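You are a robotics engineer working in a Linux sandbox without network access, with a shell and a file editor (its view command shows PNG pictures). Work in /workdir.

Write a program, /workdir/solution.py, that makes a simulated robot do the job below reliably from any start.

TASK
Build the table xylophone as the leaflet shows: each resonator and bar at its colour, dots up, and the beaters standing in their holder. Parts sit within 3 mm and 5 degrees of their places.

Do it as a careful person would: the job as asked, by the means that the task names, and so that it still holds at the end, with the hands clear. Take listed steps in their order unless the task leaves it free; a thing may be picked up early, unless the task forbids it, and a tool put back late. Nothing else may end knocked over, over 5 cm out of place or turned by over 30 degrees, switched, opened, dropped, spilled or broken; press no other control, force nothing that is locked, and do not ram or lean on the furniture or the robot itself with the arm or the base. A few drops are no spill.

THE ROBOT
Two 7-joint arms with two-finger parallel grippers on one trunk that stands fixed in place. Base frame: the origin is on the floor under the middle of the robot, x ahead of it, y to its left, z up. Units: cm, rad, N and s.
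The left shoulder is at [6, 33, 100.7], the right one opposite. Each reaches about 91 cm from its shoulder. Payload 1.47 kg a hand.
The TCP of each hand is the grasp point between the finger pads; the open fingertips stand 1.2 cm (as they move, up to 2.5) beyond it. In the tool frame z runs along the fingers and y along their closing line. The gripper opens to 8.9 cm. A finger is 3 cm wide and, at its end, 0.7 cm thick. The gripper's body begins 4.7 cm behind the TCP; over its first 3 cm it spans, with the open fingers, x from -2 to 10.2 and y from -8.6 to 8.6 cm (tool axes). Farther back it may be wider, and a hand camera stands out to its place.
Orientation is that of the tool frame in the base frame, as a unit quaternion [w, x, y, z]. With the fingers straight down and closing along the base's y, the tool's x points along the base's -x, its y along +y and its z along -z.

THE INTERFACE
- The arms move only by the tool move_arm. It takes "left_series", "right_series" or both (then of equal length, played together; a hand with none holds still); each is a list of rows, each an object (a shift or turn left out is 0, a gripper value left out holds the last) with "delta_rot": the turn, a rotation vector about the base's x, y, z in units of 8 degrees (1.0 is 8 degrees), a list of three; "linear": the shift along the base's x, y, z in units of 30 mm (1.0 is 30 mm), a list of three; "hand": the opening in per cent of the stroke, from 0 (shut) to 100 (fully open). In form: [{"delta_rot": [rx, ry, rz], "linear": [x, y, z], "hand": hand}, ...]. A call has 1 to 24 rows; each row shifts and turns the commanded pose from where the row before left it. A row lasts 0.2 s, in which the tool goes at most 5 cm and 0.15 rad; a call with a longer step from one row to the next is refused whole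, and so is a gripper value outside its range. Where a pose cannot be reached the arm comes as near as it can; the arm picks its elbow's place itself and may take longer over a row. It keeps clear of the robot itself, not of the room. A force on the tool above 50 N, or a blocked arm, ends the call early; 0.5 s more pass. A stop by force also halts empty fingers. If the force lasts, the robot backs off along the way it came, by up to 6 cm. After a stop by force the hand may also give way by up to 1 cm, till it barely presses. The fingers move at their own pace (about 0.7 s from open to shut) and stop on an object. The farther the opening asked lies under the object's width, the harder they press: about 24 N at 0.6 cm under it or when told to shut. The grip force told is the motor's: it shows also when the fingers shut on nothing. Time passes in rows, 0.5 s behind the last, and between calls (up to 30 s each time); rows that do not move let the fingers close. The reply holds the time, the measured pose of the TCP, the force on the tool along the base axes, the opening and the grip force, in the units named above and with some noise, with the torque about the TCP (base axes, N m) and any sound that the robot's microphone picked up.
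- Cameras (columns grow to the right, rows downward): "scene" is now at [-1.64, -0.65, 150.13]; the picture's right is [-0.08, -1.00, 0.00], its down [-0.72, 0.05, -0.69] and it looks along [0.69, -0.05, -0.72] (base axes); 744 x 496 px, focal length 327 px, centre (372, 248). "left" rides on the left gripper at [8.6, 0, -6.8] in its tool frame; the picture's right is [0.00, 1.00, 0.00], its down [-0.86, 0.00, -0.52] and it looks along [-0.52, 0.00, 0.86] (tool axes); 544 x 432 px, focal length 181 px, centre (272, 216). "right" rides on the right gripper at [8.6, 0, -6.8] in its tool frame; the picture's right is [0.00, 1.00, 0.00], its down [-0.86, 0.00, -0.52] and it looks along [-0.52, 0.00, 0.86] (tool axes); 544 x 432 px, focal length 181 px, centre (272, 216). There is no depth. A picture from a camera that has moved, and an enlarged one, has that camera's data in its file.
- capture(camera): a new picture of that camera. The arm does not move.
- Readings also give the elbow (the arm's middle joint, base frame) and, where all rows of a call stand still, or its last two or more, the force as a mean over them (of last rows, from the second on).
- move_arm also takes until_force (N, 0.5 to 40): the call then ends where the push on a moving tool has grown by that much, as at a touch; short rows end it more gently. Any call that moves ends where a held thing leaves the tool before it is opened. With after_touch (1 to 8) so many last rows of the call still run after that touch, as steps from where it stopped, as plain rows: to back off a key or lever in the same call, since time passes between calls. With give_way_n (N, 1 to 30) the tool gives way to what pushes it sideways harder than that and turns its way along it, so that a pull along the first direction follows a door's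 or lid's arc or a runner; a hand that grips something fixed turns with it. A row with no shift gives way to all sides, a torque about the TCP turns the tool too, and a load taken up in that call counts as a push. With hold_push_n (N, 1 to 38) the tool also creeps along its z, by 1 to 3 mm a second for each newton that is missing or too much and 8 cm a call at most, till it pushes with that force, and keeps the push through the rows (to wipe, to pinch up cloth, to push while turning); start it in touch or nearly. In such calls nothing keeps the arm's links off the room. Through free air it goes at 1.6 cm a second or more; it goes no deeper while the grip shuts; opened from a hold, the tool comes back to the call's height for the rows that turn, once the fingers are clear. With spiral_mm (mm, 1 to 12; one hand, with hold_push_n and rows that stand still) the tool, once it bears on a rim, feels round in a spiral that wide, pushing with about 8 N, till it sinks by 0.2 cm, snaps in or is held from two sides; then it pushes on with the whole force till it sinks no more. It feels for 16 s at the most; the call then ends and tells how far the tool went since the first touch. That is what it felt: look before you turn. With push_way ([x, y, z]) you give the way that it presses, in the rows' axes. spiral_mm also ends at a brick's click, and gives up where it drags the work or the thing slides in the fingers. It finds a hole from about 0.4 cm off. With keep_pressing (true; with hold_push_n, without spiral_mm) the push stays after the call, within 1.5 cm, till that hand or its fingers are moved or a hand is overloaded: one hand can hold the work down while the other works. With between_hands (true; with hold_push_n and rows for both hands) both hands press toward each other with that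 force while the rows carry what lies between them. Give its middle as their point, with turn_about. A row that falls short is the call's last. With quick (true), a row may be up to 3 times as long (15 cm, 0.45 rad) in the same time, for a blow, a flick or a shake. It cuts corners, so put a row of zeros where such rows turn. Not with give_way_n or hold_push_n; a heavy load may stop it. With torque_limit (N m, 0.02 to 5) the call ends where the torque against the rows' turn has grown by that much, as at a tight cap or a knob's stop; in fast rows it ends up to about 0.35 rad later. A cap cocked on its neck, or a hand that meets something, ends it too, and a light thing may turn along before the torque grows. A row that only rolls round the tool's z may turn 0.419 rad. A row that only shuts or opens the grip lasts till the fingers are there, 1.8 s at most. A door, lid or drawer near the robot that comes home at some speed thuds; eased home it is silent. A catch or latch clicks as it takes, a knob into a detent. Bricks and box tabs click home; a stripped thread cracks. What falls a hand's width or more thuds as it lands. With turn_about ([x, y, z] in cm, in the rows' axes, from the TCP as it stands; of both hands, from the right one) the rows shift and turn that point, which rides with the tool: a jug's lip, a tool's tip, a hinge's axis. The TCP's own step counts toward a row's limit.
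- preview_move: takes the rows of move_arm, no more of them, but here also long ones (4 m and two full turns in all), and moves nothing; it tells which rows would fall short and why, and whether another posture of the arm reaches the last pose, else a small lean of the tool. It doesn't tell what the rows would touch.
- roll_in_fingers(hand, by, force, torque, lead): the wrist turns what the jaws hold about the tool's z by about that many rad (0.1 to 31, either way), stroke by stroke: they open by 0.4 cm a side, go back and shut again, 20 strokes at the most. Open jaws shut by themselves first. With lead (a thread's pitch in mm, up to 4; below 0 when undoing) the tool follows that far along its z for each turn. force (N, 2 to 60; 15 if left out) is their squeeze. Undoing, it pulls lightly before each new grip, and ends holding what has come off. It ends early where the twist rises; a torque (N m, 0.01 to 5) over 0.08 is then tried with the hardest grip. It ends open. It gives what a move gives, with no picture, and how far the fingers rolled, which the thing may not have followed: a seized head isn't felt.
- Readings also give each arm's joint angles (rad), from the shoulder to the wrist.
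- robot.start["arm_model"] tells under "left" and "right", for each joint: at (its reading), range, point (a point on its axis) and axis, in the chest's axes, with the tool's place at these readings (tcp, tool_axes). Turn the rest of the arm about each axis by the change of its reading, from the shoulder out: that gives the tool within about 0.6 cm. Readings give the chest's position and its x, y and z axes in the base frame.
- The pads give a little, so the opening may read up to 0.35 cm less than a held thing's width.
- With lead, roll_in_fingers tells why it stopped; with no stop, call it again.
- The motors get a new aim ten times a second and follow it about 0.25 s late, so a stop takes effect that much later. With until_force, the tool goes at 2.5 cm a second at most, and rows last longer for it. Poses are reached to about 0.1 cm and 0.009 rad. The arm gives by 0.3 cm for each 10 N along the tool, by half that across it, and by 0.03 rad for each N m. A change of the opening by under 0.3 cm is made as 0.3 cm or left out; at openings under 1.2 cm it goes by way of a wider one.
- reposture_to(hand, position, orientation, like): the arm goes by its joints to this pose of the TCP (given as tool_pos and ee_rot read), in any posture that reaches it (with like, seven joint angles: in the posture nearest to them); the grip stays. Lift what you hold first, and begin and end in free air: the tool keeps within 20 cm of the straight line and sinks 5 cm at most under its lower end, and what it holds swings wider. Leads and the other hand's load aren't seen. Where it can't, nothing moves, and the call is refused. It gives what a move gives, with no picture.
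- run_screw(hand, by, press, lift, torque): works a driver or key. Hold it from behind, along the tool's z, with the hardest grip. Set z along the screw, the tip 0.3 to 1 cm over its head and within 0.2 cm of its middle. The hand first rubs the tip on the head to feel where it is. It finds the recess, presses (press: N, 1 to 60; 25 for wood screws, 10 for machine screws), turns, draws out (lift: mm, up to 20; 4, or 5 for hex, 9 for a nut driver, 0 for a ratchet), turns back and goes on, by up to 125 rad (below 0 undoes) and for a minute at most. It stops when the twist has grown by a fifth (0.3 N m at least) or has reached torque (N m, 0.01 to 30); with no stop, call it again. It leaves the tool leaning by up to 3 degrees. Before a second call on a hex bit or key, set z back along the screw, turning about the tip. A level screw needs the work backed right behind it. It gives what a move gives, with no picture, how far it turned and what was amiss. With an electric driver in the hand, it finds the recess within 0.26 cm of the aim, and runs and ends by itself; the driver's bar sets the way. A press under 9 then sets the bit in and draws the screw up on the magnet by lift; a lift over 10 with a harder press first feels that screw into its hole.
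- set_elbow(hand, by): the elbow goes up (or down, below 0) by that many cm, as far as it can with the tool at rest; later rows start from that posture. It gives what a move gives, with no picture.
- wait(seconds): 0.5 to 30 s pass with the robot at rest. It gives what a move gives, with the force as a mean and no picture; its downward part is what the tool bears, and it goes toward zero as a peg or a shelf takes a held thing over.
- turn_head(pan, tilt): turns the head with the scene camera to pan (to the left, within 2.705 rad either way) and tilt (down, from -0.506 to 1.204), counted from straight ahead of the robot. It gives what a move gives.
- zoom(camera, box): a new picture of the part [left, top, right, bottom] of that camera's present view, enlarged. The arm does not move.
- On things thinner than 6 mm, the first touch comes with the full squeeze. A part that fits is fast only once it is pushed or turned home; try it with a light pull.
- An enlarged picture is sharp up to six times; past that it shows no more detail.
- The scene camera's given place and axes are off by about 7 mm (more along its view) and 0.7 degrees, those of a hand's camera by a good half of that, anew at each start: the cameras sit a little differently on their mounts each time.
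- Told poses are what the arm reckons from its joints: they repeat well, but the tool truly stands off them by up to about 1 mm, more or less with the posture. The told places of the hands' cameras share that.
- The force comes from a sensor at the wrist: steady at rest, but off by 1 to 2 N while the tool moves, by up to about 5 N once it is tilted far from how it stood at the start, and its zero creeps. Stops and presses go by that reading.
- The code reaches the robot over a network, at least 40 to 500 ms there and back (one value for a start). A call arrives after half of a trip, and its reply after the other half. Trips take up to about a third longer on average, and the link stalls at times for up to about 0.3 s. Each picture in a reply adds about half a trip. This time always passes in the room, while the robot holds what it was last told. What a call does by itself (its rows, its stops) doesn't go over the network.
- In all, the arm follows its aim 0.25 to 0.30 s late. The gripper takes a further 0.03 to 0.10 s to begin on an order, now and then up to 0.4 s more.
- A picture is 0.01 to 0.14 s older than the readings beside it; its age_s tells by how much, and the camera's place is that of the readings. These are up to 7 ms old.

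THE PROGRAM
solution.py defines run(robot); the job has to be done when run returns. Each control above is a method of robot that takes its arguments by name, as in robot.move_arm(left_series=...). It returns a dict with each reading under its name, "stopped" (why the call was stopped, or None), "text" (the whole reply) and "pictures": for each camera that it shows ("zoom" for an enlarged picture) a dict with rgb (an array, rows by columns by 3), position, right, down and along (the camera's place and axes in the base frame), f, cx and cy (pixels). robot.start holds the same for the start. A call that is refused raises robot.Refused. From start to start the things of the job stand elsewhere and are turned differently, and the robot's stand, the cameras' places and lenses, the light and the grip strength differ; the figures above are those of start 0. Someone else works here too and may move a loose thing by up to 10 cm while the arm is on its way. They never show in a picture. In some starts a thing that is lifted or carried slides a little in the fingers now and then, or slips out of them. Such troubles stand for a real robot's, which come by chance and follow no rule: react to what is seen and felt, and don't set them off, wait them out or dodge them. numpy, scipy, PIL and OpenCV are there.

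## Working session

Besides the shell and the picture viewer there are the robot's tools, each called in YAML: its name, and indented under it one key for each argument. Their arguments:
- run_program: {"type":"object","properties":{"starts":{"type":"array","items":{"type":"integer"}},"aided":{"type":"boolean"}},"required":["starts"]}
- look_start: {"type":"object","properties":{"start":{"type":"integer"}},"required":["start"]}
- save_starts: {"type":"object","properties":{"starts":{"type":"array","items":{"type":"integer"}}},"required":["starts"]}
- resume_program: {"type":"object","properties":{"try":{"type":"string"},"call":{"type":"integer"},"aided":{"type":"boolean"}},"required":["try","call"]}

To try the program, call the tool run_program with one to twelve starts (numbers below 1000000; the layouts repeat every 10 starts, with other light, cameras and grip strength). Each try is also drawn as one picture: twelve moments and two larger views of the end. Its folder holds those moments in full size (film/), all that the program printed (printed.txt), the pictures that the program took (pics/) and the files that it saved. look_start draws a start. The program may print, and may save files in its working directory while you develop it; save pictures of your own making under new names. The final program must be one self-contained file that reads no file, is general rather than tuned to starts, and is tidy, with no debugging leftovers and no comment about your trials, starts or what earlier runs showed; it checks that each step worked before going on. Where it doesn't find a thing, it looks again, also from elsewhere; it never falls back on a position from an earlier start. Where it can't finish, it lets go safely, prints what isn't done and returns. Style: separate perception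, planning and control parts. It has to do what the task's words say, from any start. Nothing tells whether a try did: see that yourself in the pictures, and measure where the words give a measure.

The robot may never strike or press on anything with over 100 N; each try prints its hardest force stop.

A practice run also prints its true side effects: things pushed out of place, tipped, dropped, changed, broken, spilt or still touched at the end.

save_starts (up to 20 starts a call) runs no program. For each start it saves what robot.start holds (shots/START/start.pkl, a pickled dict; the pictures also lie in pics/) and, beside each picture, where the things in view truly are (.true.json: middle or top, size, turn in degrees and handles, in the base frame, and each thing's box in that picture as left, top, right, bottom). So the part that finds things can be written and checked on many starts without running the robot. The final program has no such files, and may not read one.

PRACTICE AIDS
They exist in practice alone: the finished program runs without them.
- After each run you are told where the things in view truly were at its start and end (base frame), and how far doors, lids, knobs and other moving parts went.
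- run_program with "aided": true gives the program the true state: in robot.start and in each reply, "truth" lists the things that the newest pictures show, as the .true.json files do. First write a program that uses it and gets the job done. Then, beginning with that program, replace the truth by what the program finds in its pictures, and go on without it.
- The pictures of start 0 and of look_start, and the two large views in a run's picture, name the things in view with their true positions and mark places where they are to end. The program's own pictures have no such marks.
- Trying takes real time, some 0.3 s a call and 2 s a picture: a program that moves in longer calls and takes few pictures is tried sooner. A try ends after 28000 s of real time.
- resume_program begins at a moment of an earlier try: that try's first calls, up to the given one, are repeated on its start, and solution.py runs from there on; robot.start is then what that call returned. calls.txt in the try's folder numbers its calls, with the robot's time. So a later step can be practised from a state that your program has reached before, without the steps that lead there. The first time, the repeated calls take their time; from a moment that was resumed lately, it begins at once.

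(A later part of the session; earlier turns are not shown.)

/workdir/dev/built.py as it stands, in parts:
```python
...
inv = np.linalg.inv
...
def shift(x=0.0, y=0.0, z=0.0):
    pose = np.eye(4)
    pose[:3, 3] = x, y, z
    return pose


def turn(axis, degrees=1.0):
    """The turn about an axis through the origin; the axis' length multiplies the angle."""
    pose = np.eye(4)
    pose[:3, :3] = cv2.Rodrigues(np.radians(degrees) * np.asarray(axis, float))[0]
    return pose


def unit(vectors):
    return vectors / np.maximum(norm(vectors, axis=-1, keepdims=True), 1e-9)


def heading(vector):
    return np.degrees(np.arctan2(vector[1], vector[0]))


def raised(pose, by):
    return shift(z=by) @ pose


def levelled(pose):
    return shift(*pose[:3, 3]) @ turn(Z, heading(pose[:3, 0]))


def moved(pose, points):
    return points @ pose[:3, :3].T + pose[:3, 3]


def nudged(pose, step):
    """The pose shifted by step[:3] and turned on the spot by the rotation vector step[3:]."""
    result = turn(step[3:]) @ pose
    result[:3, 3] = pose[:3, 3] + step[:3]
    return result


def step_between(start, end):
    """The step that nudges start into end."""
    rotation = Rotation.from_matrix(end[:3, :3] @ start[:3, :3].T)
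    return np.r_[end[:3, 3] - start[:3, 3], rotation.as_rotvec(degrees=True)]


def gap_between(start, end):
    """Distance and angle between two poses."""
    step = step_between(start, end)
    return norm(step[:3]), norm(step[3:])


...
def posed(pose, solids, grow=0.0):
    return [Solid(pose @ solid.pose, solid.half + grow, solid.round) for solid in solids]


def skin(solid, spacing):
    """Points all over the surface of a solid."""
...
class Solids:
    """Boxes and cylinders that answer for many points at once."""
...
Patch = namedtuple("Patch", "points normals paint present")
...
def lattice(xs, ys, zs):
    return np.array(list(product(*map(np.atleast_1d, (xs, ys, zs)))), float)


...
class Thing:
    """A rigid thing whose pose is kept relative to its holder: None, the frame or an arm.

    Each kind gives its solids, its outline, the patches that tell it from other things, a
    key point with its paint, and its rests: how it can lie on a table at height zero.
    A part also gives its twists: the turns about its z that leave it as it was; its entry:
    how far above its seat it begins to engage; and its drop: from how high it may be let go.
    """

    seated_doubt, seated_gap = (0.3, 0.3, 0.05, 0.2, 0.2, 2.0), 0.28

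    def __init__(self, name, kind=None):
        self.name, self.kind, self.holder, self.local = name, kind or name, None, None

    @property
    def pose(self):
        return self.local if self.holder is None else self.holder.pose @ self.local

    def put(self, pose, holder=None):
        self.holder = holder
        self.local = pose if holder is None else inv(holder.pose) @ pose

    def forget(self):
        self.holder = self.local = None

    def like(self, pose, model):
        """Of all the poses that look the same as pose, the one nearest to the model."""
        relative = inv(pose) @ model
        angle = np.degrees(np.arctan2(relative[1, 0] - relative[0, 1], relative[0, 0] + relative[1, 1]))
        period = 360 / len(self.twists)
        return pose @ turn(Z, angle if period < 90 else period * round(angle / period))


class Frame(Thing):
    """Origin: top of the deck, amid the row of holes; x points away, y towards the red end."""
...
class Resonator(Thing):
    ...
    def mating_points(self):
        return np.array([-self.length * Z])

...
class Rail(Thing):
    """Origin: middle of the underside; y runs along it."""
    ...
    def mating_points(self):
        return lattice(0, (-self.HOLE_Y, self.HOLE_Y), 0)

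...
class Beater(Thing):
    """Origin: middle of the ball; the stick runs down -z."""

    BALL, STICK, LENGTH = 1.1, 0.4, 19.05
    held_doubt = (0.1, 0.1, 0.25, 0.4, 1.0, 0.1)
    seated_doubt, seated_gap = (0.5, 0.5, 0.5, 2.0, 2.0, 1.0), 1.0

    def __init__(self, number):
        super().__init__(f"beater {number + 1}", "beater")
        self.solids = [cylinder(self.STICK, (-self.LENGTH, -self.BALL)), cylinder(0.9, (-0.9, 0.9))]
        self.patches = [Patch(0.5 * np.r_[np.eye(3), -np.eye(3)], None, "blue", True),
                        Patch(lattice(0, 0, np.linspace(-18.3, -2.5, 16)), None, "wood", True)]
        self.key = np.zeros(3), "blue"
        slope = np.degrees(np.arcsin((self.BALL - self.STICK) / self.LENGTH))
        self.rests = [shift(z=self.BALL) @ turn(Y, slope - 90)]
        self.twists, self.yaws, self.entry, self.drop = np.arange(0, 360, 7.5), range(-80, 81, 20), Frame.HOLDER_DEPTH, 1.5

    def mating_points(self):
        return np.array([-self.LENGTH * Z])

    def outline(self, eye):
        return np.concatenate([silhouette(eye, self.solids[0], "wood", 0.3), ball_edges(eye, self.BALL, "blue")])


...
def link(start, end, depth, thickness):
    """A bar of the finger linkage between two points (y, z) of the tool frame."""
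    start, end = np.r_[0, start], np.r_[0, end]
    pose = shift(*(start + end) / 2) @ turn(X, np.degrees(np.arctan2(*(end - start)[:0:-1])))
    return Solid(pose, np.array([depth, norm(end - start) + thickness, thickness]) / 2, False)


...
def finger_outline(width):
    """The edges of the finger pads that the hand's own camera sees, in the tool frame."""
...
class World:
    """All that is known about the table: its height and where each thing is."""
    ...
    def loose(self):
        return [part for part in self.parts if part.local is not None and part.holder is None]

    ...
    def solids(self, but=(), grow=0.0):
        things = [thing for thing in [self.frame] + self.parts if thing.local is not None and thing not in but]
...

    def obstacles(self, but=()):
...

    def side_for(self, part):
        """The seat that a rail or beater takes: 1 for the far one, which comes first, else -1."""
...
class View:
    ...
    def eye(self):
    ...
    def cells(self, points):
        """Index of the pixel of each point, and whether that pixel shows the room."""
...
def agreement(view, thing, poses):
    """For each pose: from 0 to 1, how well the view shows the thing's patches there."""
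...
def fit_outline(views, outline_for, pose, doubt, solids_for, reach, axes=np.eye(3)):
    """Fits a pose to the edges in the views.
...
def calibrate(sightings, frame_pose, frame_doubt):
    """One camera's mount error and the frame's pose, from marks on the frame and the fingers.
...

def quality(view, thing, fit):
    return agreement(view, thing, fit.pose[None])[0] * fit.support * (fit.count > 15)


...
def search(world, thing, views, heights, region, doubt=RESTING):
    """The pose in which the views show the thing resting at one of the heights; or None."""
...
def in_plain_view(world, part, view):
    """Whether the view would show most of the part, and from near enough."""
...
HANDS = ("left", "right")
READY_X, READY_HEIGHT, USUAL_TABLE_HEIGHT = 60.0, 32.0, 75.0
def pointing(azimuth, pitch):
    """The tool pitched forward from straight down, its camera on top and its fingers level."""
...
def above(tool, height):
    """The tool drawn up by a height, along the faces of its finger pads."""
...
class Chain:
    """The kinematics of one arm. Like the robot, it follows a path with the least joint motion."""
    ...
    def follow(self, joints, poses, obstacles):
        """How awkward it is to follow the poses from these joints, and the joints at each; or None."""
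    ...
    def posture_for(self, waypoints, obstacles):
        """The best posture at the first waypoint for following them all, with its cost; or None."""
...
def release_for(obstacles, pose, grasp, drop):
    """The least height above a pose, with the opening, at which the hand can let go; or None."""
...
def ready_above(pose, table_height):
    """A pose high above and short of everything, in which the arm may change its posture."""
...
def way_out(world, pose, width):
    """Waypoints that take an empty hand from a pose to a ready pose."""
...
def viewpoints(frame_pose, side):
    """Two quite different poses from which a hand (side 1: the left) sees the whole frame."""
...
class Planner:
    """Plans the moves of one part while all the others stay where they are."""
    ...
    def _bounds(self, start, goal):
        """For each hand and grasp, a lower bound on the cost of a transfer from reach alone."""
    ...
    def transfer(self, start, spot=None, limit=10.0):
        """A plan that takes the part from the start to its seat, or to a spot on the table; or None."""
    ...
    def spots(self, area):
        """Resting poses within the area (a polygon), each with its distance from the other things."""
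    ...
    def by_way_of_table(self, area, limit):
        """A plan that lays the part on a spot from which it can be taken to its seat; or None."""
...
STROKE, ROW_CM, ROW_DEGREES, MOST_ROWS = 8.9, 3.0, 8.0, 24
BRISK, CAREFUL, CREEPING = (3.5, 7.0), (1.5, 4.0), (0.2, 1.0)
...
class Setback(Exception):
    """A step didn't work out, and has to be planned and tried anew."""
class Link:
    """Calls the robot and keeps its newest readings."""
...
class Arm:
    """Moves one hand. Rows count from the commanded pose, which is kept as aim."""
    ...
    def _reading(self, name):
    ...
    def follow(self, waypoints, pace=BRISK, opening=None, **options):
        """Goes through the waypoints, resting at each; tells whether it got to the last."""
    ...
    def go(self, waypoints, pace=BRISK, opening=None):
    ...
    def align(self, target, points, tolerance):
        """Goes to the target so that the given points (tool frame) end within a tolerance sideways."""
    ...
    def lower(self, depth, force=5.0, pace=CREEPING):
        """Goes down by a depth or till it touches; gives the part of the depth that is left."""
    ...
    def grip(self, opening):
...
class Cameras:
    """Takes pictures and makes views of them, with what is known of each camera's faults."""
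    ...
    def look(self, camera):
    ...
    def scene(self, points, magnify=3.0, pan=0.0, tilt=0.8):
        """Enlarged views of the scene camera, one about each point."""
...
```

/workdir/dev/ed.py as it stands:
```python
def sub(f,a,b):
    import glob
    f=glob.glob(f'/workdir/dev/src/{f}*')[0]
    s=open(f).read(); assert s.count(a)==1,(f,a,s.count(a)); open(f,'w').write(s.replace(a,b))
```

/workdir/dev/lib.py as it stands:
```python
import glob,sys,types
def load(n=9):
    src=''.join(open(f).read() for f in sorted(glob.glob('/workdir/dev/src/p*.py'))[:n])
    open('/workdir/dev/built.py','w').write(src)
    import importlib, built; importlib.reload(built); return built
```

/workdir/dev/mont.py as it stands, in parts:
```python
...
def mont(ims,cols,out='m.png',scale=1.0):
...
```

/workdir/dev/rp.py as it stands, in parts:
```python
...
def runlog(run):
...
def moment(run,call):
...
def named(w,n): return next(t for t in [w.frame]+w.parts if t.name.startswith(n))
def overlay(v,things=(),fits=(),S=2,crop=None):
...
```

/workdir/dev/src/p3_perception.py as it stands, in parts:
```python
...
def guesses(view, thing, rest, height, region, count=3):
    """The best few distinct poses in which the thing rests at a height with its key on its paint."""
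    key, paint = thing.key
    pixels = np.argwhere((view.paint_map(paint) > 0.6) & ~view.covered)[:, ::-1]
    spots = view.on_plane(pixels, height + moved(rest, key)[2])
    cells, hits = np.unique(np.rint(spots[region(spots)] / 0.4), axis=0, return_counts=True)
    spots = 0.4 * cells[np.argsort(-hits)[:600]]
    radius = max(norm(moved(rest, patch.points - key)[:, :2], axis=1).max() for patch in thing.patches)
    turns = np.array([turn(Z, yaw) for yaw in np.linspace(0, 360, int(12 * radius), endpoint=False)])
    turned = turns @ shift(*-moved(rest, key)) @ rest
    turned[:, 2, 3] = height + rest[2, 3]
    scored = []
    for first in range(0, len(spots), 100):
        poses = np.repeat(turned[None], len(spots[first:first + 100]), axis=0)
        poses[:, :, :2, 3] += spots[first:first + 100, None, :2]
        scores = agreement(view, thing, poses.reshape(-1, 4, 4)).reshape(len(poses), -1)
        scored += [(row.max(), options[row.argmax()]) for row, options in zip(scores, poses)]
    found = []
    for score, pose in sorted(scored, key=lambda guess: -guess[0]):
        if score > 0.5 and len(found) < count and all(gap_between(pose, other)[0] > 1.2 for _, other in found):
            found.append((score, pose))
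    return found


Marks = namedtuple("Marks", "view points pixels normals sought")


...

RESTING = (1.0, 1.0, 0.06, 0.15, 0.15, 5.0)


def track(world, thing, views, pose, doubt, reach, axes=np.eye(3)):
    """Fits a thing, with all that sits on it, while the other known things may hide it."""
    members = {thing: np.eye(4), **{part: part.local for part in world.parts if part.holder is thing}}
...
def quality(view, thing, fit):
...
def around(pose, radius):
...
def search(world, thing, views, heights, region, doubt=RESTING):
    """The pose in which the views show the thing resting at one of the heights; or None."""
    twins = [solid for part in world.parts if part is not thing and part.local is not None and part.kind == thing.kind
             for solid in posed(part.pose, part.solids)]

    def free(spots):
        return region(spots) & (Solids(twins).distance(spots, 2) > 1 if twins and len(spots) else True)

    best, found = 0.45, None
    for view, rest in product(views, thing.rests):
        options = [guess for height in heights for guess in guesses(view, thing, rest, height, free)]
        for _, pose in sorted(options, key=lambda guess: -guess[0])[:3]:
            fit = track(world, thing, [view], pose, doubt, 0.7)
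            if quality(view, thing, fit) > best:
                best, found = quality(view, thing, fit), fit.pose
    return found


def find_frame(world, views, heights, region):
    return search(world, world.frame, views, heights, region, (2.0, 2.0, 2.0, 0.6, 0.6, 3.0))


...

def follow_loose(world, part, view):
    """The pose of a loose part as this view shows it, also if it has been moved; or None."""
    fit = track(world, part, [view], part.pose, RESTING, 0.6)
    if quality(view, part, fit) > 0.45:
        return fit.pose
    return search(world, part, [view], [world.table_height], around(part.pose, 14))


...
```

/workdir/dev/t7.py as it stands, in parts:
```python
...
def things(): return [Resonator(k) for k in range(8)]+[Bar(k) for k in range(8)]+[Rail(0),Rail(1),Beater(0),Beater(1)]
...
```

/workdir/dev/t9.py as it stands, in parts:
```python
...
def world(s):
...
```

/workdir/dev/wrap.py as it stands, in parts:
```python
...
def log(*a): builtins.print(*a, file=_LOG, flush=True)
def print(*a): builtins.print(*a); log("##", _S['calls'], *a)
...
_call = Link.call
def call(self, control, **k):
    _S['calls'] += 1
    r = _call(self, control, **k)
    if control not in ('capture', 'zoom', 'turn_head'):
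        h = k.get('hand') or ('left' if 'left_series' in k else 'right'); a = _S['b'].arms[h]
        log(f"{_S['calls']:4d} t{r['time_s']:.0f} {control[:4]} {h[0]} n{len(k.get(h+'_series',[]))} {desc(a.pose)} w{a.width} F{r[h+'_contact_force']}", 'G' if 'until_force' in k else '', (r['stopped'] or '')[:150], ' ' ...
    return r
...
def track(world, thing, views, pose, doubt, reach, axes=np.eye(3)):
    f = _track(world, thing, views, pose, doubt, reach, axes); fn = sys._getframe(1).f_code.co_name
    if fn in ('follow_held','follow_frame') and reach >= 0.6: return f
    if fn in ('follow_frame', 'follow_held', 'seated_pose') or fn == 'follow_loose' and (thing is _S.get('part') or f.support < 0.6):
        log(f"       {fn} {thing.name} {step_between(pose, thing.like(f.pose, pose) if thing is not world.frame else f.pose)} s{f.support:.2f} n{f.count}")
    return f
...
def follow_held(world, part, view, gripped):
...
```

View /workdir/dev/m.png

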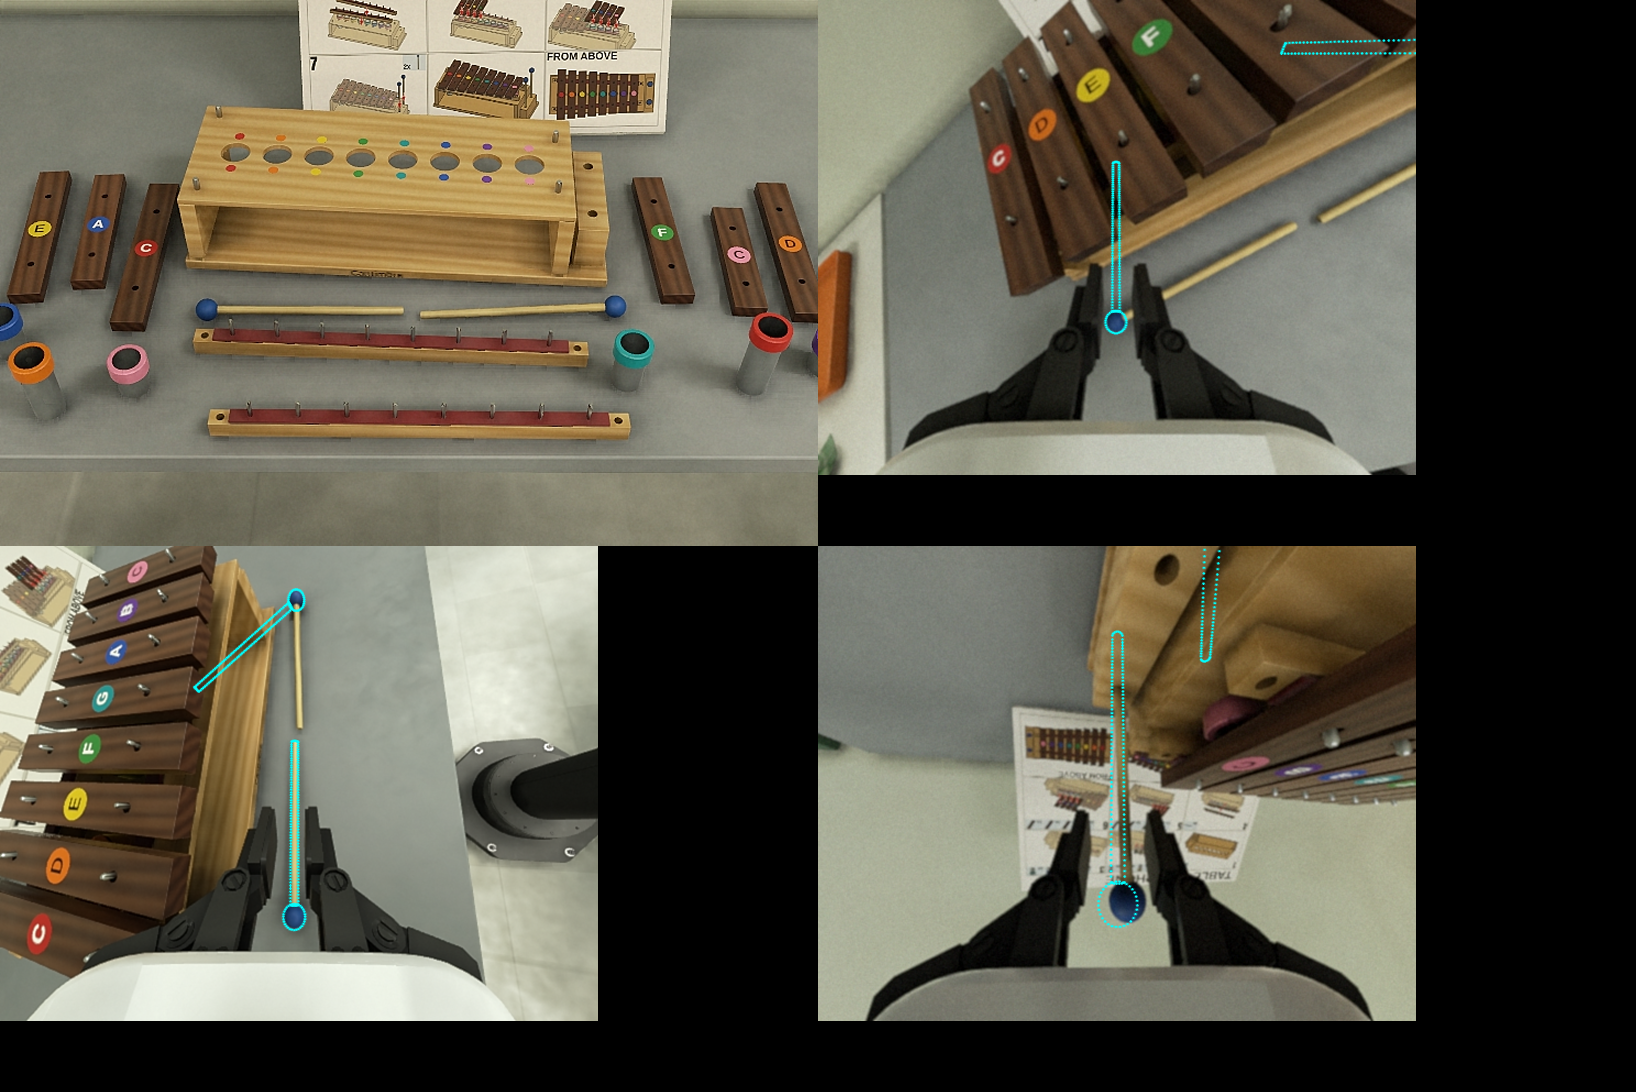

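```bash
cd /workdir/dev; export OMP_NUM_THREADS=1; cp -r src src_v1
python3 - <<'E'
from ed import sub
sub('p2','''                        Patch(lattice(0, 0, np.linspace(-18.3, -2.5, 16)), None, "wood", True)]''',
'''                        Patch(lattice(0, 0, np.linspace(-18.3, -2.5, 16)), None, "wood", True),
                        Patch(lattice(0, (-1.1, 1.1), np.linspace(-18.3, -2.5, 8)), None, "wood", False)]''')
sub('p3','''    best, found = 0.45, None
    for view, rest in product(views, thing.rests):
        options = [guess for height in heights for guess in guesses(view, thing, rest, height, free)]
        for _, pose in sorted(options, key=lambda guess: -guess[0])[:3]:
            fit = track(world, thing, [view], pose, doubt, 0.7)
            if quality(view, thing, fit) > best:
                best, found = quality(view, thing, fit), fit.pose
    return found
''','''    found = []
    for view, rest in product(views, thing.rests):
        options = [guess for height in heights for guess in guesses(view, thing, rest, height, free)]
        for _, pose in sorted(options, key=lambda guess: -guess[0])[:3]:
            fit = track(world, thing, [view], pose, doubt, 0.7)
            if quality(view, thing, fit) > 0.45:
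                found.append((quality(view, thing, fit) * np.sqrt(fit.count), fit.pose))
    return max(found, key=lambda option: option[0], default=(0, None))[1]
''')
s=open('src/p3_perception.py').read()
a=s.index('def find_frame('); b=s.index('def follow_loose(')
s=s[:a]+'''def frame_guesses(world, view, last):
    """Poses to try for a frame that isn't at its last pose: beside it, or where its dots or bars are."""
    frame, height = world.frame, world.table_height
    poses = [shift(*offset) @ last for offset in lattice((0, -2.5, 2.5), (0, -2.5, 2.5), 0)]
    poses += [pose for _, pose in guesses(view, frame, frame.rests[0], height, around(last, 18))]
    for bar in [bar for bar in world.bars if bar in world.seated][-3:]:
        for _, pose in guesses(view, bar, bar.rests[0], height + frame.HEIGHT + Rail.FELT, around(bar.pose, 14), 1):
            poses += [pose @ turn(Z, yaw) @ inv(bar.local) for yaw in (0, 180)]
    return poses


def follow_frame(world, view, doubt=STANDING):
    """The frame's pose as this view shows it, also if it has been moved; or None."""
    frame = world.frame
    last = levelled(frame.pose)
    last[2, 3] = world.table_height + frame.HEIGHT
    best = track(world, frame, [view], last, doubt, 0.5)
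    if best.support < 0.55 or doubt is UNCALIBRATED:
        wide = np.maximum(doubt, (2, 2, 0, 0, 0, 4))
        fits = [track(world, frame, [view], pose, wide, 1.5) for pose in frame_guesses(world, view, last)]
        best = max([best] + fits, key=lambda fit: fit.support * fit.count)
    return best.pose if best.support > 0.4 and best.count > 60 else None


'''+s[b:]
s=s.replace('''


RESTING = (1.0, 1.0, 0.06, 0.15, 0.15, 5.0)
''','''

# Doubts: of a part on the table, of the frame, and of the frame as an uncalibrated camera sees it.
RESTING = (1.0, 1.0, 0.06, 0.15, 0.15, 5.0)
STANDING = (0.5, 0.5, 0.15, 0.25, 0.25, 1.5)
UNCALIBRATED = (2.0, 2.0, 2.0, 0.6, 0.6, 3.0)
''')
open('src/p3_perception.py','w').write(s)
E
cat > t18.py <<'E'
from rp import *
for r,c in (('016_start21',10),('016_start21',8),('016_start24',10),('016_start24',8),('016_start23',15),('016_start23',8),('016_start23',10),('016_start25',8),('016_start25',10)):
    w,a,v=moment(r,c); f=w.frame; t=time.time()
    p=follow_frame(w,v,UNCALIBRATED); fit=track(w,f,[v],p,[1.]*6,0.3)
    print(r,c,step_between(f.pose,p),round(fit.support,2),fit.count,round(time.time()-t,1))
E
python3 t18.py; cat t7.py
```

```text
016_start21 10 [ 1.05  0.87  0.84 -0.23 -0.1  -0.21] 0.81 266 0.3
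016_start21 8 [ 1.12  0.6   1.07 -0.25  0.16 -0.32] 0.9 296 0.3
016_start24 10 [-0.31 -1.39 -0.44 -0.11 -0.22 -1.25] 0.9 310 0.3
016_start24 8 [-0.21 -1.44 -0.24 -0.1  -0.08 -1.29] 0.97 321 0.3
016_start23 15 [ 0.15  0.06  0.4  -0.05 -0.26  0.34] 0.84 335 0.3
016_start23 8 [-0.02  0.19 -0.86 -0.11  0.31  0.61] 1.0 358 0.3
016_start23 10 [ 0.05 -0.03 -0.77 -0.45  0.24  0.46] 0.99 354 0.3
016_start25 8 [-1.17  0.55  1.54  0.09  0.21 -0.54] 1.0 343 0.3
016_start25 10 [-1.24  0.79  1.41 -0.1   0.2  -0.63] 1.0 332 0.3
from t2 import *
cal=pickle.load(open('cal.pkl','rb'))
def own(th): return lambda p,v:posed(p,th.solids,-0.04)+v.blockers
def things(): return [Resonator(k) for k in range(8)]+[Bar(k) for k in range(8)]+[Rail(0),Rail(1),Beater(0),Beater(1)]
if __name__=='__main__':
  res={}
  for s in range(10,20):
    log=L(s); V=[mk(l,cal[s]['scene']) for l in log[1:4]]; h=cal[s]['frame'][2,3]-9.44; t=time.time()
    truth={t['name'].replace(' dot',''):t for t in json.load(open(f'../shots/{s}/pics/000_scene.true.json'))['things']}
    T=things(); o=[]; fits=[]
    for i,th in enumerate(T):
        reg=region
        if th.name.endswith('2'): S=Solids(posed(T[i-1].pose,T[i-1].solids)); reg=lambda p:region(p)&(S.distance(p,5)>1.0) if len(p) else region(p)
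        C=[]
        for v in V:
          for rest in th.rests:
            for sc,p in guesses(v,th,rest,h,reg):
                f=fit_outline([v],th.outline,p,(1,1,.03,.1,.1,5),own(th),0.7); C.append((agreement(v,th,f.pose[None])[0]*f.support,f,v))
        C.sort(key=lambda c:-c[0]); q,f,v=C[0]; rival=next((c[0] for c in C if norm(c[1].pose[:3,3]-f.pose[:3,3])>1.0),0)
        th.put(f.pose); fits.append(f)
        d=f.pose[:2,3]-truth[th.name]['centre'][:2] if th.name in truth else np.zeros(2)
        o.append(f"{th.name[:3]}{th.name.split()[-1][0]} {q:.2f}/{rival:.2f} e{norm(d):.1f}")
    print(s,round(time.time()-t,1),' '.join(o) if s<12 else [x for x in o if float(x.split()[1][:4])<0.7 or float(x.split()[1][5:])>0.5 or float(x.split()[2][1:])>0.45])
    res[s]=[th.pose for th in T]
  pickle.dump(res,open('lay.pkl','wb'))
```

```bash
cd /workdir/dev; export OMP_NUM_THREADS=1
cat > t20.py <<'E'
import numpy as np
from itertools import product
norm=np.linalg.norm
def nxt(misses,a,b,c):
    g=np.array(list(product(np.linspace(-.5,.5,21),repeat=2))); odds=np.exp(-norm(g,axis=1)/a)
    for m in misses: odds*=1-c*np.exp(-(norm(g-m,axis=1)/b)**2)
    return g[odds.argmax()]
rng=np.random.default_rng(0)
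for a,b,c in product((0.1,0.15,0.2),(0.1,0.13,0.16),(0.8,0.95)):
    res=[]
    for r in (0.13,0.2,0.3):
        n=[]
        for i in range(150):
            t=rng.uniform(0,6.28); e=r*np.array([np.cos(t),np.sin(t)]); M=[]
            for k in range(14):
                p=nxt(M,a,b,c)+rng.normal(0,0.035,2)
                if norm(p-e+rng.normal(0,0.03,2))<0.11: break
                M.append(p)
            else: k=20
            n.append(k+1)
        res.append((round(np.mean(n),1),round(np.mean(np.array(n)>14),2)))
    print(a,b,c,[tuple(map(float,x)) for x in res])
E
python3 t20.py
```

```text
0.1 0.1 0.8 [(2.9, 0.0), (6.8, 0.04), (17.2, 0.63)]
0.1 0.1 0.95 [(3.0, 0.0), (6.7, 0.05), (16.1, 0.55)]
0.1 0.13 0.8 [(2.8, 0.01), (6.5, 0.04), (14.0, 0.36)]
0.1 0.13 0.95 [(3.6, 0.03), (6.1, 0.05), (13.4, 0.35)]
0.1 0.16 0.8 [(4.3, 0.07), (6.6, 0.06), (12.7, 0.27)]
0.1 0.16 0.95 [(4.3, 0.07), (6.8, 0.11), (11.3, 0.21)]
0.15 0.1 0.8 [(3.0, 0.0), (6.2, 0.01), (15.0, 0.43)]
0.15 0.1 0.95 [(3.3, 0.01), (5.9, 0.01), (14.0, 0.37)]
0.15 0.13 0.8 [(3.7, 0.03), (6.0, 0.03), (12.2, 0.25)]
0.15 0.13 0.95 [(4.6, 0.09), (6.0, 0.06), (11.7, 0.26)]
0.15 0.16 0.8 [(4.4, 0.09), (6.6, 0.1), (11.7, 0.26)]
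0.15 0.16 0.95 [(5.6, 0.14), (7.9, 0.17), (11.8, 0.28)]
0.2 0.1 0.8 [(2.8, 0.01), (6.2, 0.04), (13.5, 0.33)]
0.2 0.1 0.95 [(3.3, 0.03), (5.7, 0.02), (12.7, 0.26)]
0.2 0.13 0.8 [(4.5, 0.09), (6.7, 0.09), (12.2, 0.28)]
0.2 0.13 0.95 [(4.4, 0.09), (6.6, 0.11), (10.3, 0.17)]
0.2 0.16 0.8 [(5.2, 0.13), (7.6, 0.17), (11.5, 0.28)]
0.2 0.16 0.95 [(7.6, 0.27), (7.8, 0.22), (10.5, 0.25)]
```

```bash
cd /workdir/dev; export OMP_NUM_THREADS=1
python3 - <<'E'
from ed import sub
sub('p5','''    def reposture(self, pose, joints):
        orientation = np.roll(Rotation.from_matrix(pose[:3, :3]).as_quat(), 1)
        self.link.call("reposture_to", hand=self.hand, position=pose[:3, 3].tolist(),
                       orientation=orientation.tolist(), like=list(map(float, joints)))
        self.aim, self.parked = self.pose, False
        if gap_between(self.pose, pose)[0] > 2:
            raise Setback(f"the {self.hand} arm didn't reach its new posture")
''','''    def _swing(self, pose, **options):
        orientation = np.roll(Rotation.from_matrix(pose[:3, :3]).as_quat(), 1)
        self.link.call("reposture_to", hand=self.hand, position=pose[:3, 3].tolist(),
                       orientation=orientation.tolist(), **options)
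        self.aim, self.parked = self.pose, False

    def reposture(self, pose, joints):
        """Goes to a pose in the posture of these joints, by a detour where the direct way is refused."""
        halfway = nudged(self.pose, step_between(self.pose, pose) / 2)
        for detour in ([], [halfway], [pose], [raised(halfway, 8)]):
            with suppress(Setback):
                for stop in detour:
                    self._swing(stop)
                self._swing(pose, like=list(map(float, joints)))
                if gap_between(self.pose, pose)[0] < 2:
                    return
        raise Setback(f"the {self.hand} arm can't change its posture")
''')
sub('p5','''    @property
    def joints(self):
        return np.array(self._reading("joint angles"))

''','')
sub('p1','from functools','from contextlib import suppress\nfrom functools')
sub('p4','''# approach: from the ready pose''','''def next_offset(misses):
    """The sideways offset from the aim that is likeliest to find the seat, after those that missed it."""
    offsets = lattice(np.linspace(-0.5, 0.5, 21), np.linspace(-0.5, 0.5, 21), 0)
    odds = np.exp(-norm(offsets, axis=1) / 0.15)
    for miss in misses:
        odds *= 1 - 0.85 * np.exp(-(norm((offsets - miss)[:, :2], axis=1) / 0.11) ** 2)
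    return offsets[odds.argmax()]


# approach: from the ready pose''')
sub('p4','''    def __init__(self, world, chains, part):
        self.world, self.chains, self.part = world, chains, part
''','''    def __init__(self, world, chains, part, failed=()):
        self.world, self.chains, self.part = world, chains, part
        self.failed = [(plan.hand, plan.carry[0], plan.carry[-1]) for plan in failed if plan.part is part]
''')
sub('p4','''for other, a, b in tried):''','''for other, a, b in tried + self.failed):''')
sub('p4','''def plan_next(world, chains, parts, area):
    """A plan for one of the parts: an easy way before an awkward one, straight before roundabout."""
    planners = [Planner(world, chains, part) for part in parts]
    for limit in (2.6, 10.0):
        for planner in planners:
            if plan := planner.transfer(planner.part.pose, limit=limit):
                return plan
        for planner in planners:
            if plan := planner.by_way_of_table(area, limit + 0.6):
                return plan
    return None''','''def plan_next(world, chains, parts, area, failed):
    """A plan for one of the parts: an easy way before an awkward one, straight before roundabout."""
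    planners = [Planner(world, chains, part, failed) for part in parts]
    for limit in (2.6, 10.0):
        for planner in planners:
            if plan := planner.transfer(planner.part.pose, limit=limit):
                return plan
        for planner in planners:
            if plan := planner.by_way_of_table(area, limit + 0.6):
                return plan
    return plan_next(world, chains, parts, area, []) if failed else plan_room(world, chains, parts, area)


def plan_room(world, chains, parts, area):
    """A plan that takes the nearest neighbour of the parts out of the way; or None."""
    crowd = Solids([solid for part in parts for solid in posed(part.pose, part.solids)])
    planners = [Planner(world, chains, other) for other in world.loose() if other not in parts]
    gaps = [crowd.distance(moved(planner.part.pose, planner.points), 6.0).min() for planner in planners]
    for gap, planner in sorted(zip(gaps, planners), key=lambda pair: pair[0]):
        plan = gap < 6.0 and planner.by_way_of_table(area, 10.0, crowd)
        if plan:
            return plan
    return None''')
sub('p4','''    def by_way_of_table(self, area, limit):
        """A plan that lays the part on a spot from which it can be taken to its seat; or None."""
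        start, seat = self.part.pose, self.world.seat(self.part)
        ranked = [(self._bounds(start, spot).min() + self._bounds(spot, seat).min() + 3 / room, spot)
                  for spot, room in self.spots(area)]
''','''    def by_way_of_table(self, area, limit):
        """A plan that lays the part on a spot from which it can be taken to its seat; or None."""
        start, seat = self.part.pose, self.world.seat(self.part)
        ranked = [(self._bounds(start, spot).min() + self._bounds(spot, seat).min() + 3 / room, spot)
                  for spot, room in self.spots(area) if gap_between(spot, start) > (1.0, 0)]
''')
sub('p4','''                return plan
        return None


def plan_next''','''                return plan
        return None

    def aside(self, area, crowd):
        """A plan that lays the part on a roomy spot, well away from a crowd of solids; or None."""
        start = self.part.pose
        ranked = [(self._bounds(start, spot).min() + 6 / room, spot) for spot, room in self.spots(area)
                  if crowd.distance(moved(spot, self.points), 8.0).min() > 7.0]
        plans = (self.transfer(start, spot) for _, spot in sorted(ranked, key=lambda option: option[0])[:10])
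        return next(filter(None, plans), None)


def plan_next''')
sub('p4','planner.by_way_of_table(area, 10.0, crowd)','planner.aside(area, crowd)')
sub('p4','''def lookout(''','''def search_poses(table_height, side):
    """Poses from which a hand (side 1: the left) sees its half of the table, also behind things."""
    return [shift(x, y * side, table_height + 24) @ pointing(azimuth * side, pitch)
            for x, y, azimuth, pitch in ((58, 8, -10, 35), (62, 40, 0, 40), (76, 34, -10, 55))]


def lookout(''')
sub('p3','''def seated_pose(''','''def by_touch(part, eye, height):
    """A held part's pose, moved along the line of sight so that its end is at a height that was felt."""
    end, = moved(part.pose, part.mating_points())
    ray = unit(end - eye)
    return shift(*ray * np.clip((height - end[2]) / ray[2], -1.5, 1.5)) @ part.pose


def astray_pose(world, part, view):
    """The pose of a part that hangs or leans somewhere above its seat; or None."""
    seat = world.seat(part)
    starts = [raised(seat, share * part.entry) @ turn(axis, 8) for share in (0.4, 1) for axis in (0 * X, X, -X, Y, -Y)]
    fits = [track(world, part, [view], pose, (1, 1, 1, 8, 8, 8), 1.0) for pose in starts]
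    best = max(fits, key=lambda fit: fit.support * fit.count)
    return best.pose if best.support > 0.7 and best.count > 40 else None


def seated_pose(''')
sub('p2','''    def lost(self):''','''    def note(self, part, pose):
        """Notes where a loose part lies. A bar's x is to point away, so that its letter reads right."""
        part.put(pose @ turn(Z, 180) if isinstance(part, Bar) and pose[0, 0] < 0 else pose)

    def note_seated(self, part, pose):
        self.seated[part] = self.side_for(part)
        part.put(pose, self.frame)

    def lost(self):''')
E
cat > src/p6_job.py <<'E'


# ======================================================================================
# The job
# ======================================================================================

TABLE_POINTS = [(68, y, USUAL_TABLE_HEIGHT + 2) for y in (0, 38, -38)]
HEAD_POSES = ((0.0, 0.8), (0.35, 0.65), (-0.35, 0.9))
MOST_MISSES, MOST_SETBACKS = 12, 7


class Stuck(Exception):
    """The job can't be finished."""


class Builder:
    def __init__(self, robot):
        self.link, self.world = Link(robot), World()
        self.arms = {hand: Arm(self.link, hand) for hand in HANDS}
        self.cameras = Cameras(self.link, self.arms, self.world)
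        chest = np.array(robot.start["chest position"])
        self.chains = {hand: Chain(robot.start["arm_model"][hand], chest) for hand in HANDS}
        self.area = self.gripped = None

    # ---- Getting about

    def withdraw(self, arm):
        pose = arm.pose
        if not arm.parked and self.world.table_height and gap_between(pose, ready_above(pose, self.world.table_height))[0] > 3:
            if not arm.follow(way_out(self.world, pose, arm.width)):
                arm.follow([ready_above(arm.pose, self.world.table_height)], CAREFUL)

    def park(self, *hands):
        for arm in map(self.arms.get, hands):
            if not arm.parked:
                self.withdraw(arm)
                arm.park()

    def set_out(self, hand, pose, joints):
        """Clears the other hand away and takes this one to a ready pose, in the given posture."""
        self.park(*[other for other in HANDS if other != hand])
        self.withdraw(self.arms[hand])
        self.arms[hand].reposture(pose, joints)
        return self.arms[hand]

    def visit(self, hand, poses):
        """Views of the open hand's camera from each of the poses."""
        waypoints = [ready_above(poses[0], self.world.table_height)] + poses
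        posture = self.chains[hand].posture_for(waypoints, self.world.obstacles())
        if not posture:
            raise Setback(f"the {hand} arm can't get to its viewpoints")
        arm = self.set_out(hand, waypoints[0], posture[1])
        for pose in poses:
            arm.go([pose], opening=STROKE)
            yield self.cameras.look(hand)

    # ---- Finding things

    def sight_frame(self, view, doubt=STANDING):
        pose = follow_frame(self.world, view, doubt)
        if pose is None:
            raise Setback("the frame isn't where it was")
        self.world.frame.put(pose)

    def find_frame(self):
        """Looks for the bare frame, which also gives the table's height."""
        world = self.world
        for pan, tilt in HEAD_POSES:
            views = self.cameras.scene(TABLE_POINTS[:1], 3.0, pan, tilt)
            pose = search(world, world.frame, views, USUAL_TABLE_HEIGHT + np.arange(-9, 10, 1.5), within_reach, UNCALIBRATED)
            if pose is not None:
                return world.stand_frame(pose)
        raise Setback("the frame isn't to be seen")

    def calibrate_hand(self, hand):
        """Finds how the hand's camera sits on its mount, and where the frame is as it sees it."""
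        world, frame, arm, sightings = self.world, self.world.frame, self.arms[hand], []
        for view in self.visit(hand, viewpoints(frame.pose, arm.side)):
            self.sight_frame(view, UNCALIBRATED)
            sightings += [(frame_marks(world, view, frame.pose), None), (finger_marks(view, arm.pose, arm.width), arm.pose)]
        self.cameras.mounts[hand], pose = calibrate(sightings, levelled(frame.pose), (2, 2, 2, 0.03, 0.03, 2))
        world.stand_frame(pose)

    def calibrate_scene(self):
        world, known = self.world, self.world.frame.pose
        view, = self.cameras.scene([known[:3, 3]])
        self.sight_frame(view, UNCALIBRATED)
        self.cameras.mounts["scene"], _ = calibrate([(frame_marks(world, view, world.frame.pose), None)], known, [1e-3] * 6)
        world.stand_frame(known)

    def get_bearings(self):
        """Finds the frame and calibrates all cameras on it."""
        self.park(*HANDS)
        self.find_frame()
        for hand in HANDS:
            self.calibrate_hand(hand)
        self.park(*HANDS)
        self.calibrate_scene()

    def look_for_lost(self, views, due):
        world = self.world
        for part in world.lost():
            pose = search(world, part, views, [world.table_height], within_reach)
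            if pose is not None:
                world.note(part, pose)
            elif part in due and (pose := seated_pose(world, part, views[0])) is not None:
                world.note_seated(part, pose)

    def survey(self, due=()):
        """Checks where the loose parts are and looks for the lost ones; those that are due may be in their seats."""
        world = self.world
        self.park(*HANDS)
        views = self.cameras.scene(TABLE_POINTS)
        with suppress(Setback):
            self.sight_frame(views[0])
        for part in world.loose():
            if not any(quality(view, part, track(world, part, [view], part.pose, RESTING, 0.5)) > 0.45 for view in views):
                part.forget()
        self.look_for_lost(views, due)
        for pan, tilt in HEAD_POSES[1:]:
            if world.lost():
                self.look_for_lost(self.cameras.scene(TABLE_POINTS, 3.0, pan, tilt), due)
        for arm in self.arms.values():
            if any(part in due for part in world.lost()):
                for view in self.visit(arm.hand, search_poses(world.table_height, arm.side)):
                    self.look_for_lost([view], due)

    def watch(self, arm, part, neighbours):
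        """Looks anew at a part that the hand is heading for; tells whether things are much as they were."""
        world, view, calm = self.world, self.cameras.look(arm.hand), True
        others = [other for other in world.loose() if other is not part and in_plain_view(world, other, view)]
        for thing in [part] + others * neighbours:
            before, pose = thing.pose, follow_loose(world, thing, view)
            if pose is not None:
                world.note(thing, pose)
                distance, angle = gap_between(thing.like(thing.pose, before), before)
                calm &= distance < 1.0 and angle < 6
            elif thing is part:
                part.forget()
                return False
        return calm

    # ---- Moving a part

    def take(self, arm, plan):
        part, grasp = plan.part, plan.grasp
        planned, in_hand = plan.carry[0] @ inv(grasp.pose), inv(grasp.pose)
        self.set_out(plan.hand, plan.approach[0], plan.joints)
        arm.go(plan.approach[1:-1] + [above(plan.carry[0], 9.0)], opening=plan.opening)
        for height in (9.0, 2.5):
            if not self.watch(arm, part, height > 5):
                raise Setback("things aren't where they were")
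            target = part.like(part.pose, planned) @ inv(in_hand)
            arm.align(above(target, 2.5), np.zeros((1, 3)), 0.3 if height > 5 else min((plan.opening - grasp.width) / 5, 0.15))
        if isinstance(part, Beater):
            arm.lower(arm.pose[2, 3] - target[2, 3] - 0.4)
            arm.lower(0.9, 3.0, (0.1, 1.0))
            arm.go([above(arm.aim, 0.15)], CAREFUL)
        else:
            arm.lower(arm.pose[2, 3] - target[2, 3], pace=(0.4, 1.0))
        if arm.pose[2, 3] > target[2, 3] + 0.45:
            raise Setback(f"the fingers met something beside the {part.name}")
        arm.grip(grasp.width - 1.0)
        if not -0.45 < arm.width - grasp.width < 0.3:
            arm.grip(plan.opening)
            raise Setback(f"the fingers didn't get the {part.name}")
        held = inv(arm.pose) @ part.like(part.pose, planned)
        centred = np.r_[0, (in_hand - held)[1, 3], 0, 0, 0, 0]
        self.gripped = nudged(held, centred)
        part.put(arm.pose @ self.gripped, arm)

    def holds(self, arm, plan):
        return arm.width > plan.grasp.width - 0.5

    def sight_held(self, arm, plan, view):
        pose = follow_held(self.world, plan.part, view, arm.pose @ self.gripped) if self.holds(arm, plan) else None
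        if pose is None:
            raise Setback(f"the {plan.part.name} isn't in the fingers as it was")
        plan.part.put(pose, arm)
        distance, angle = gap_between(plan.part.local, self.gripped)
        if distance > 0.2 or angle > 2:
            self.gripped = plan.part.local

    def tool_for(self, part, goal):
        """The tool's pose that brings the held part to the goal."""
        return part.like(goal, part.pose) @ inv(part.local)

    def aim(self, arm, plan):
        """Looks at the held part and the frame from close by; gives the tool's pose that seats the part."""
        world, part = self.world, plan.part
        for _ in range(4):
            view = self.cameras.look(arm.hand)
            self.sight_held(arm, plan, view)
            self.sight_frame(view)
            seated = self.tool_for(part, world.seat(part))
            hover = raised(seated, part.entry + 0.45)
            station = lookout(world, part, hover, moved(inv(arm.pose), view.eye))
            if gap_between(arm.pose, station)[0] < (0.8 if station is hover else 1.6):
                break
            arm.go([station], CAREFUL)
        return seated

    def insert(self, arm, plan):
        """Lowers the held part into its seat, as far as the hand has room to let go; gives the opening."""
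        world, part, misses = self.world, plan.part, []
        while len(misses) < MOST_MISSES:
            seated = self.aim(arm, plan)
            hover, points = raised(seated, part.entry + 0.45), moved(part.local, part.mating_points())
            arm.align(shift(*next_offset(misses)) @ hover, points, 0.07)
            misses.append((moved(arm.pose, points) - moved(hover, points)).mean(axis=0))
            release = release_for(world.obstacles([part]), seated, plan.grasp, part.drop)
            height, opening, _ = release or (part.drop, plan.grasp.openings[-1], 0)
            left = arm.lower(arm.pose[2, 3] - seated[2, 3] - height)
            view = self.cameras.look(arm.hand)
            self.sight_held(arm, plan, view)
            seat = part.like(world.seat(part), part.pose)
            errors = moved(part.pose, part.mating_points()) - moved(seat, part.mating_points())
            if max(left + height, errors[:, 2].max()) < max(height + 0.3, part.entry - part.hold):
                return opening
            if isinstance(part, Beater) and len(misses) == 1:
                self.gripped = inv(arm.pose) @ by_touch(part, view.eye, moved(seat, part.mating_points())[0, 2] + part.entry)
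            arm.go([raised(arm.aim, hover[2, 3] - arm.pose[2, 3] + 0.3)], CAREFUL)
        raise Setback(f"the {part.name} doesn't go in")

    def fit(self, arm, plan):
        world, part = self.world, plan.part
        arm.grip(self.insert(arm, plan))
        part.put(part.like(world.seat(part), part.pose))
        for rise in (5.0, 3.0):
            arm.go([raised(arm.aim, rise)], CAREFUL)
            view = self.cameras.look(arm.hand)
            self.sight_frame(view)
            pose = seated_pose(world, part, view)
            if pose is not None:
                return world.note_seated(part, pose)
        pose = astray_pose(world, part, view)
        if pose is None:
            part.forget()
        else:
            part.put(pose)
        raise Setback(f"the {part.name} isn't in its seat")

    def lay(self, arm, plan, spot):
        """Sets the held part down on a spot of the table that the hand is above, and lets go."""
        part = plan.part
        with suppress(Setback):
            self.sight_held(arm, plan, self.cameras.look(arm.hand))
        arm.follow([above(self.tool_for(part, spot), 0.8)], CAREFUL)
        arm.lower(1.4, 3.0, (0.12, 1.0))
        part.put(part.like(spot, part.pose))
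        arm.grip(plan.opening)
        arm.go([above(arm.aim, 4.0)], CAREFUL)

    def put_back(self, arm, plan):
        """Takes the held part back the way it came."""
        way = plan.carry[1:-1]
        last = np.argmin([gap_between(arm.pose, pose)[0] for pose in way])
        arm.follow([above(arm.aim, max(way[last][2, 3] - arm.pose[2, 3], 0))], CAREFUL)
        arm.follow(way[last::-1] + [above(plan.carry[0], 2.0)])
        self.lay(arm, plan, plan.carry[0] @ inv(plan.grasp.pose))

    def carry_out(self, plan):
        arm, part = self.arms[plan.hand], plan.part
        try:
            self.take(arm, plan)
            arm.go([above(arm.aim, 2.0)], CAREFUL)
            arm.go(plan.carry[1:-1] + [above(plan.carry[-1], 1.2 + (part.entry if plan.spot is None else 0))])
            if plan.spot is None:
                self.fit(arm, plan)
            else:
                self.lay(arm, plan, plan.spot)
        finally:
            if part.holder is arm and self.holds(arm, plan):
                self.put_back(arm, plan)
            elif part.holder is arm:
                part.forget()

    # ---- The steps of the leaflet

    def complete(self, step):
        """Seats all parts of a step, and looks over the table anew after each setback."""
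        world, failed, unsure = self.world, [], False
        for _ in range(2 * len(step) + 2 * MOST_SETBACKS):
            plan = None
            try:
                if unsure or any(part in step for part in world.lost()):
                    self.survey(step)
                if all(part in world.seated for part in step):
                    return
                known = [part for part in world.loose() if part in step]
                plan = known and plan_next(world, self.chains, known, self.area, failed)
                if not plan and unsure:
                    break
                unsure = not plan
                if plan:
                    self.carry_out(plan)
            except Setback as setback:
                print(f"Trying again: {setback}.")
                failed, unsure = failed + [plan] * bool(plan), True
        raise Stuck("no way was found for the " + " and the ".join(part.name for part in step if part not in world.seated))

    def get_ready(self):
        for _ in range(3):
            try:
                self.get_bearings()
                self.survey()
                corners = [moved(part.pose, skin(part.solids[0], 9))[:, :2] for part in [self.world.frame] + self.world.loose()]
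                self.area = cv2.convexHull(np.concatenate(corners).astype(np.float32))
                return
            except Setback as setback:
                print(f"Trying again: {setback}.")
        raise Stuck("the robot can't get its bearings")

    def build(self):
        world = self.world
        self.get_ready()
        for step in (world.resonators[:4], world.resonators[4:], world.rails, world.bars[:4], world.bars[4:], world.beaters):
            self.complete(step)


def run(robot):
    builder = Builder(robot)
    try:
        builder.build()
    except Stuck as reason:
        print(f"Stopped: {reason}.")
    with suppress(Setback):
        builder.park(*HANDS)
    missing = [part.name for part in builder.world.parts if part not in builder.world.seated]
    print("Not in place: " + ", ".join(missing) if missing else "The xylophone is built.")
E
python3 - <<'E'
from ed import sub
sub('p2','''    def note(self, part''','''    def stand_frame(self, pose):
        self.frame.put(levelled(pose))
        self.table_height = pose[2, 3] - Frame.HEIGHT

    def note(self, part''')
sub('p2','''    seated_doubt, seated_gap = (0.3, 0.3, 0.05, 0.2, 0.2, 2.0), 0.28
''','''    seated_doubt, seated_gap, hold = (0.3, 0.3, 0.05, 0.2, 0.2, 2.0), 0.28, 0.8
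''')
sub('p2','''seated_doubt, seated_gap = (0.5, 0.5, 0.5, 2.0, 2.0, 1.0), 1.0''','''seated_doubt, seated_gap, hold = (0.5, 0.5, 0.5, 2.0, 2.0, 1.0), 1.3, 2.5''')
sub('p3','''def quality(''','''def frame_marks(world, view, pose):
    return track(world, world.frame, [view], pose, [1.0] * 6, 0.35).marks[0]


def finger_marks(view, tool, width):
    outline = finger_outline(width)
    return fit_outline([view], lambda eye: outline, tool, [0.5] * 6, lambda pose, view: [], 1.0).marks[0]


def quality(''')
s=open('wrap.py').read()
s=s.replace("if fn in ('follow_held','follow_frame') and reach >= 0.6: return f","if fn in ('follow_held','follow_frame') and reach >= 0.6 or fn not in ('follow_frame', 'follow_held', 'seated_pose', 'follow_loose'): return f")
s=s.replace("    r = _call(self, control, **k)\n","    try: r = _call(self, control, **k)\n    except Setback as e: _S['calls'] -= 1; log('   REFUSED', e); raise\n")
open('wrap.py','w').write(s)
E
cat > sv.py <<'E'
# survey regression on logged runs: sv.py RUN...
from rp import *
import re
for r in sys.argv[1:]:
    d,L=runlog(r); cs=[l['call'] for l in L['looks'] if l['cam']=='scene' and l['pic']['f']>500 and not np.allclose(l['mounts']['scene'],np.eye(4))][:3]
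    V=[moment(r,c)[2] for c in cs]; w=moment(r,cs[0])[0]; t=time.time(); o=[]
    for p in w.lost():
        pose=search(w,p,V,[w.table_height],within_reach)
        if pose is None: o.append(p.name+' LOST'); continue
        w.note(p,pose); q=max(quality(v,p,track(w,p,[v],pose,RESTING,.5)) for v in V)
        if q<0.7 or isinstance(p,Beater): o.append(f"{p.name} {q:.2f} {pose[:2,3]} {heading(pose[:3,2]):.0f}")
    print(r,round(time.time()-t),o)
E
python3 sv.py 016_start22 016_start25 011; python3 mk.py
```

```text
016_start22 14 ['beater 1 0.83 [ 65.62 -19.96] -88', 'beater 2 0.74 [65.08 19.76] 91']
016_start25 15 ['blue bar LOST', 'purple bar 0.64 [70.2  47.96] 0', 'beater 1 0.85 [65.3  20.82] 90', 'beater 2 0.78 [ 65.76 -20.85] -89']
011 12 ['beater 1 0.84 [68.78 21.44] 81', 'beater 2 0.82 [ 69.56 -18.99] -86']
```

```bash
cd /workdir/dev; export OMP_NUM_THREADS=1; python3 - <<'E'
from rp import *
r='016_start25'; w,a,v=moment(r,26); p=named(w,'blue bar')
G=guesses(v,p,p.rests[0],w.table_height,within_reach); fits=[]
for s,g in G:
    f=track(w,p,[v],g,RESTING,.7); print(s,g[:3,3],agreement(v,p,f.pose[None]),f.support,f.count); fits.append(f)
pose=shift(77.4,32,w.table_height+1.4); f=track(w,p,[v],pose,RESTING,.7); print(agreement(v,p,f.pose[None]),f.support,f.count)
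for pa in p.patches:
    idx,sh=v.cells(moved(f.pose,pa.points)); col=v.image.reshape(-1,3)[idx]; print(pa.paint,cv2.cvtColor(col[None],cv2.COLOR_RGB2HSV)[0].T)
mont([overlay(v,[],[f],S=1.6)],1)
E
```

```text
0.8037554099584867 [77.24 32.02 75.37] [0.73] 0.5157894736842106 49
0.6785460037949256 [64.78 20.71 75.37] [0.62] 0.2891566265060241 24
0.5241930229947529 [65.35 21.86 75.37] [0.42] 0.21176470588235294 18
[0.77] 0.9702380952380952 163
blue [[231.16 225.03 223.97 224.28 227.71 226.06 226.89 230.16 228.58 228.04 224.19 225.76]
 [  0.44   0.62   0.66   0.63   0.53   0.59   0.57   0.47   0.55   0.59   0.67   0.58]
 [  1.94   1.88   1.94   1.86   1.88   1.82   1.78   1.81   1.78   1.8    2.     1.86]]
rosewood [[23.83 22.71 22.37 22.12 22.2  19.94 20.72 23.41 21.51 22.46 22.41 22.23]
 [ 0.51  0.57  0.52  0.56  0.55  0.52  0.51  0.56  0.5   0.54  0.51  0.52]
 [ 1.07  1.08  1.16  1.17  1.21  1.35  1.35  1.23  1.33  1.13  1.17  1.13]]
```

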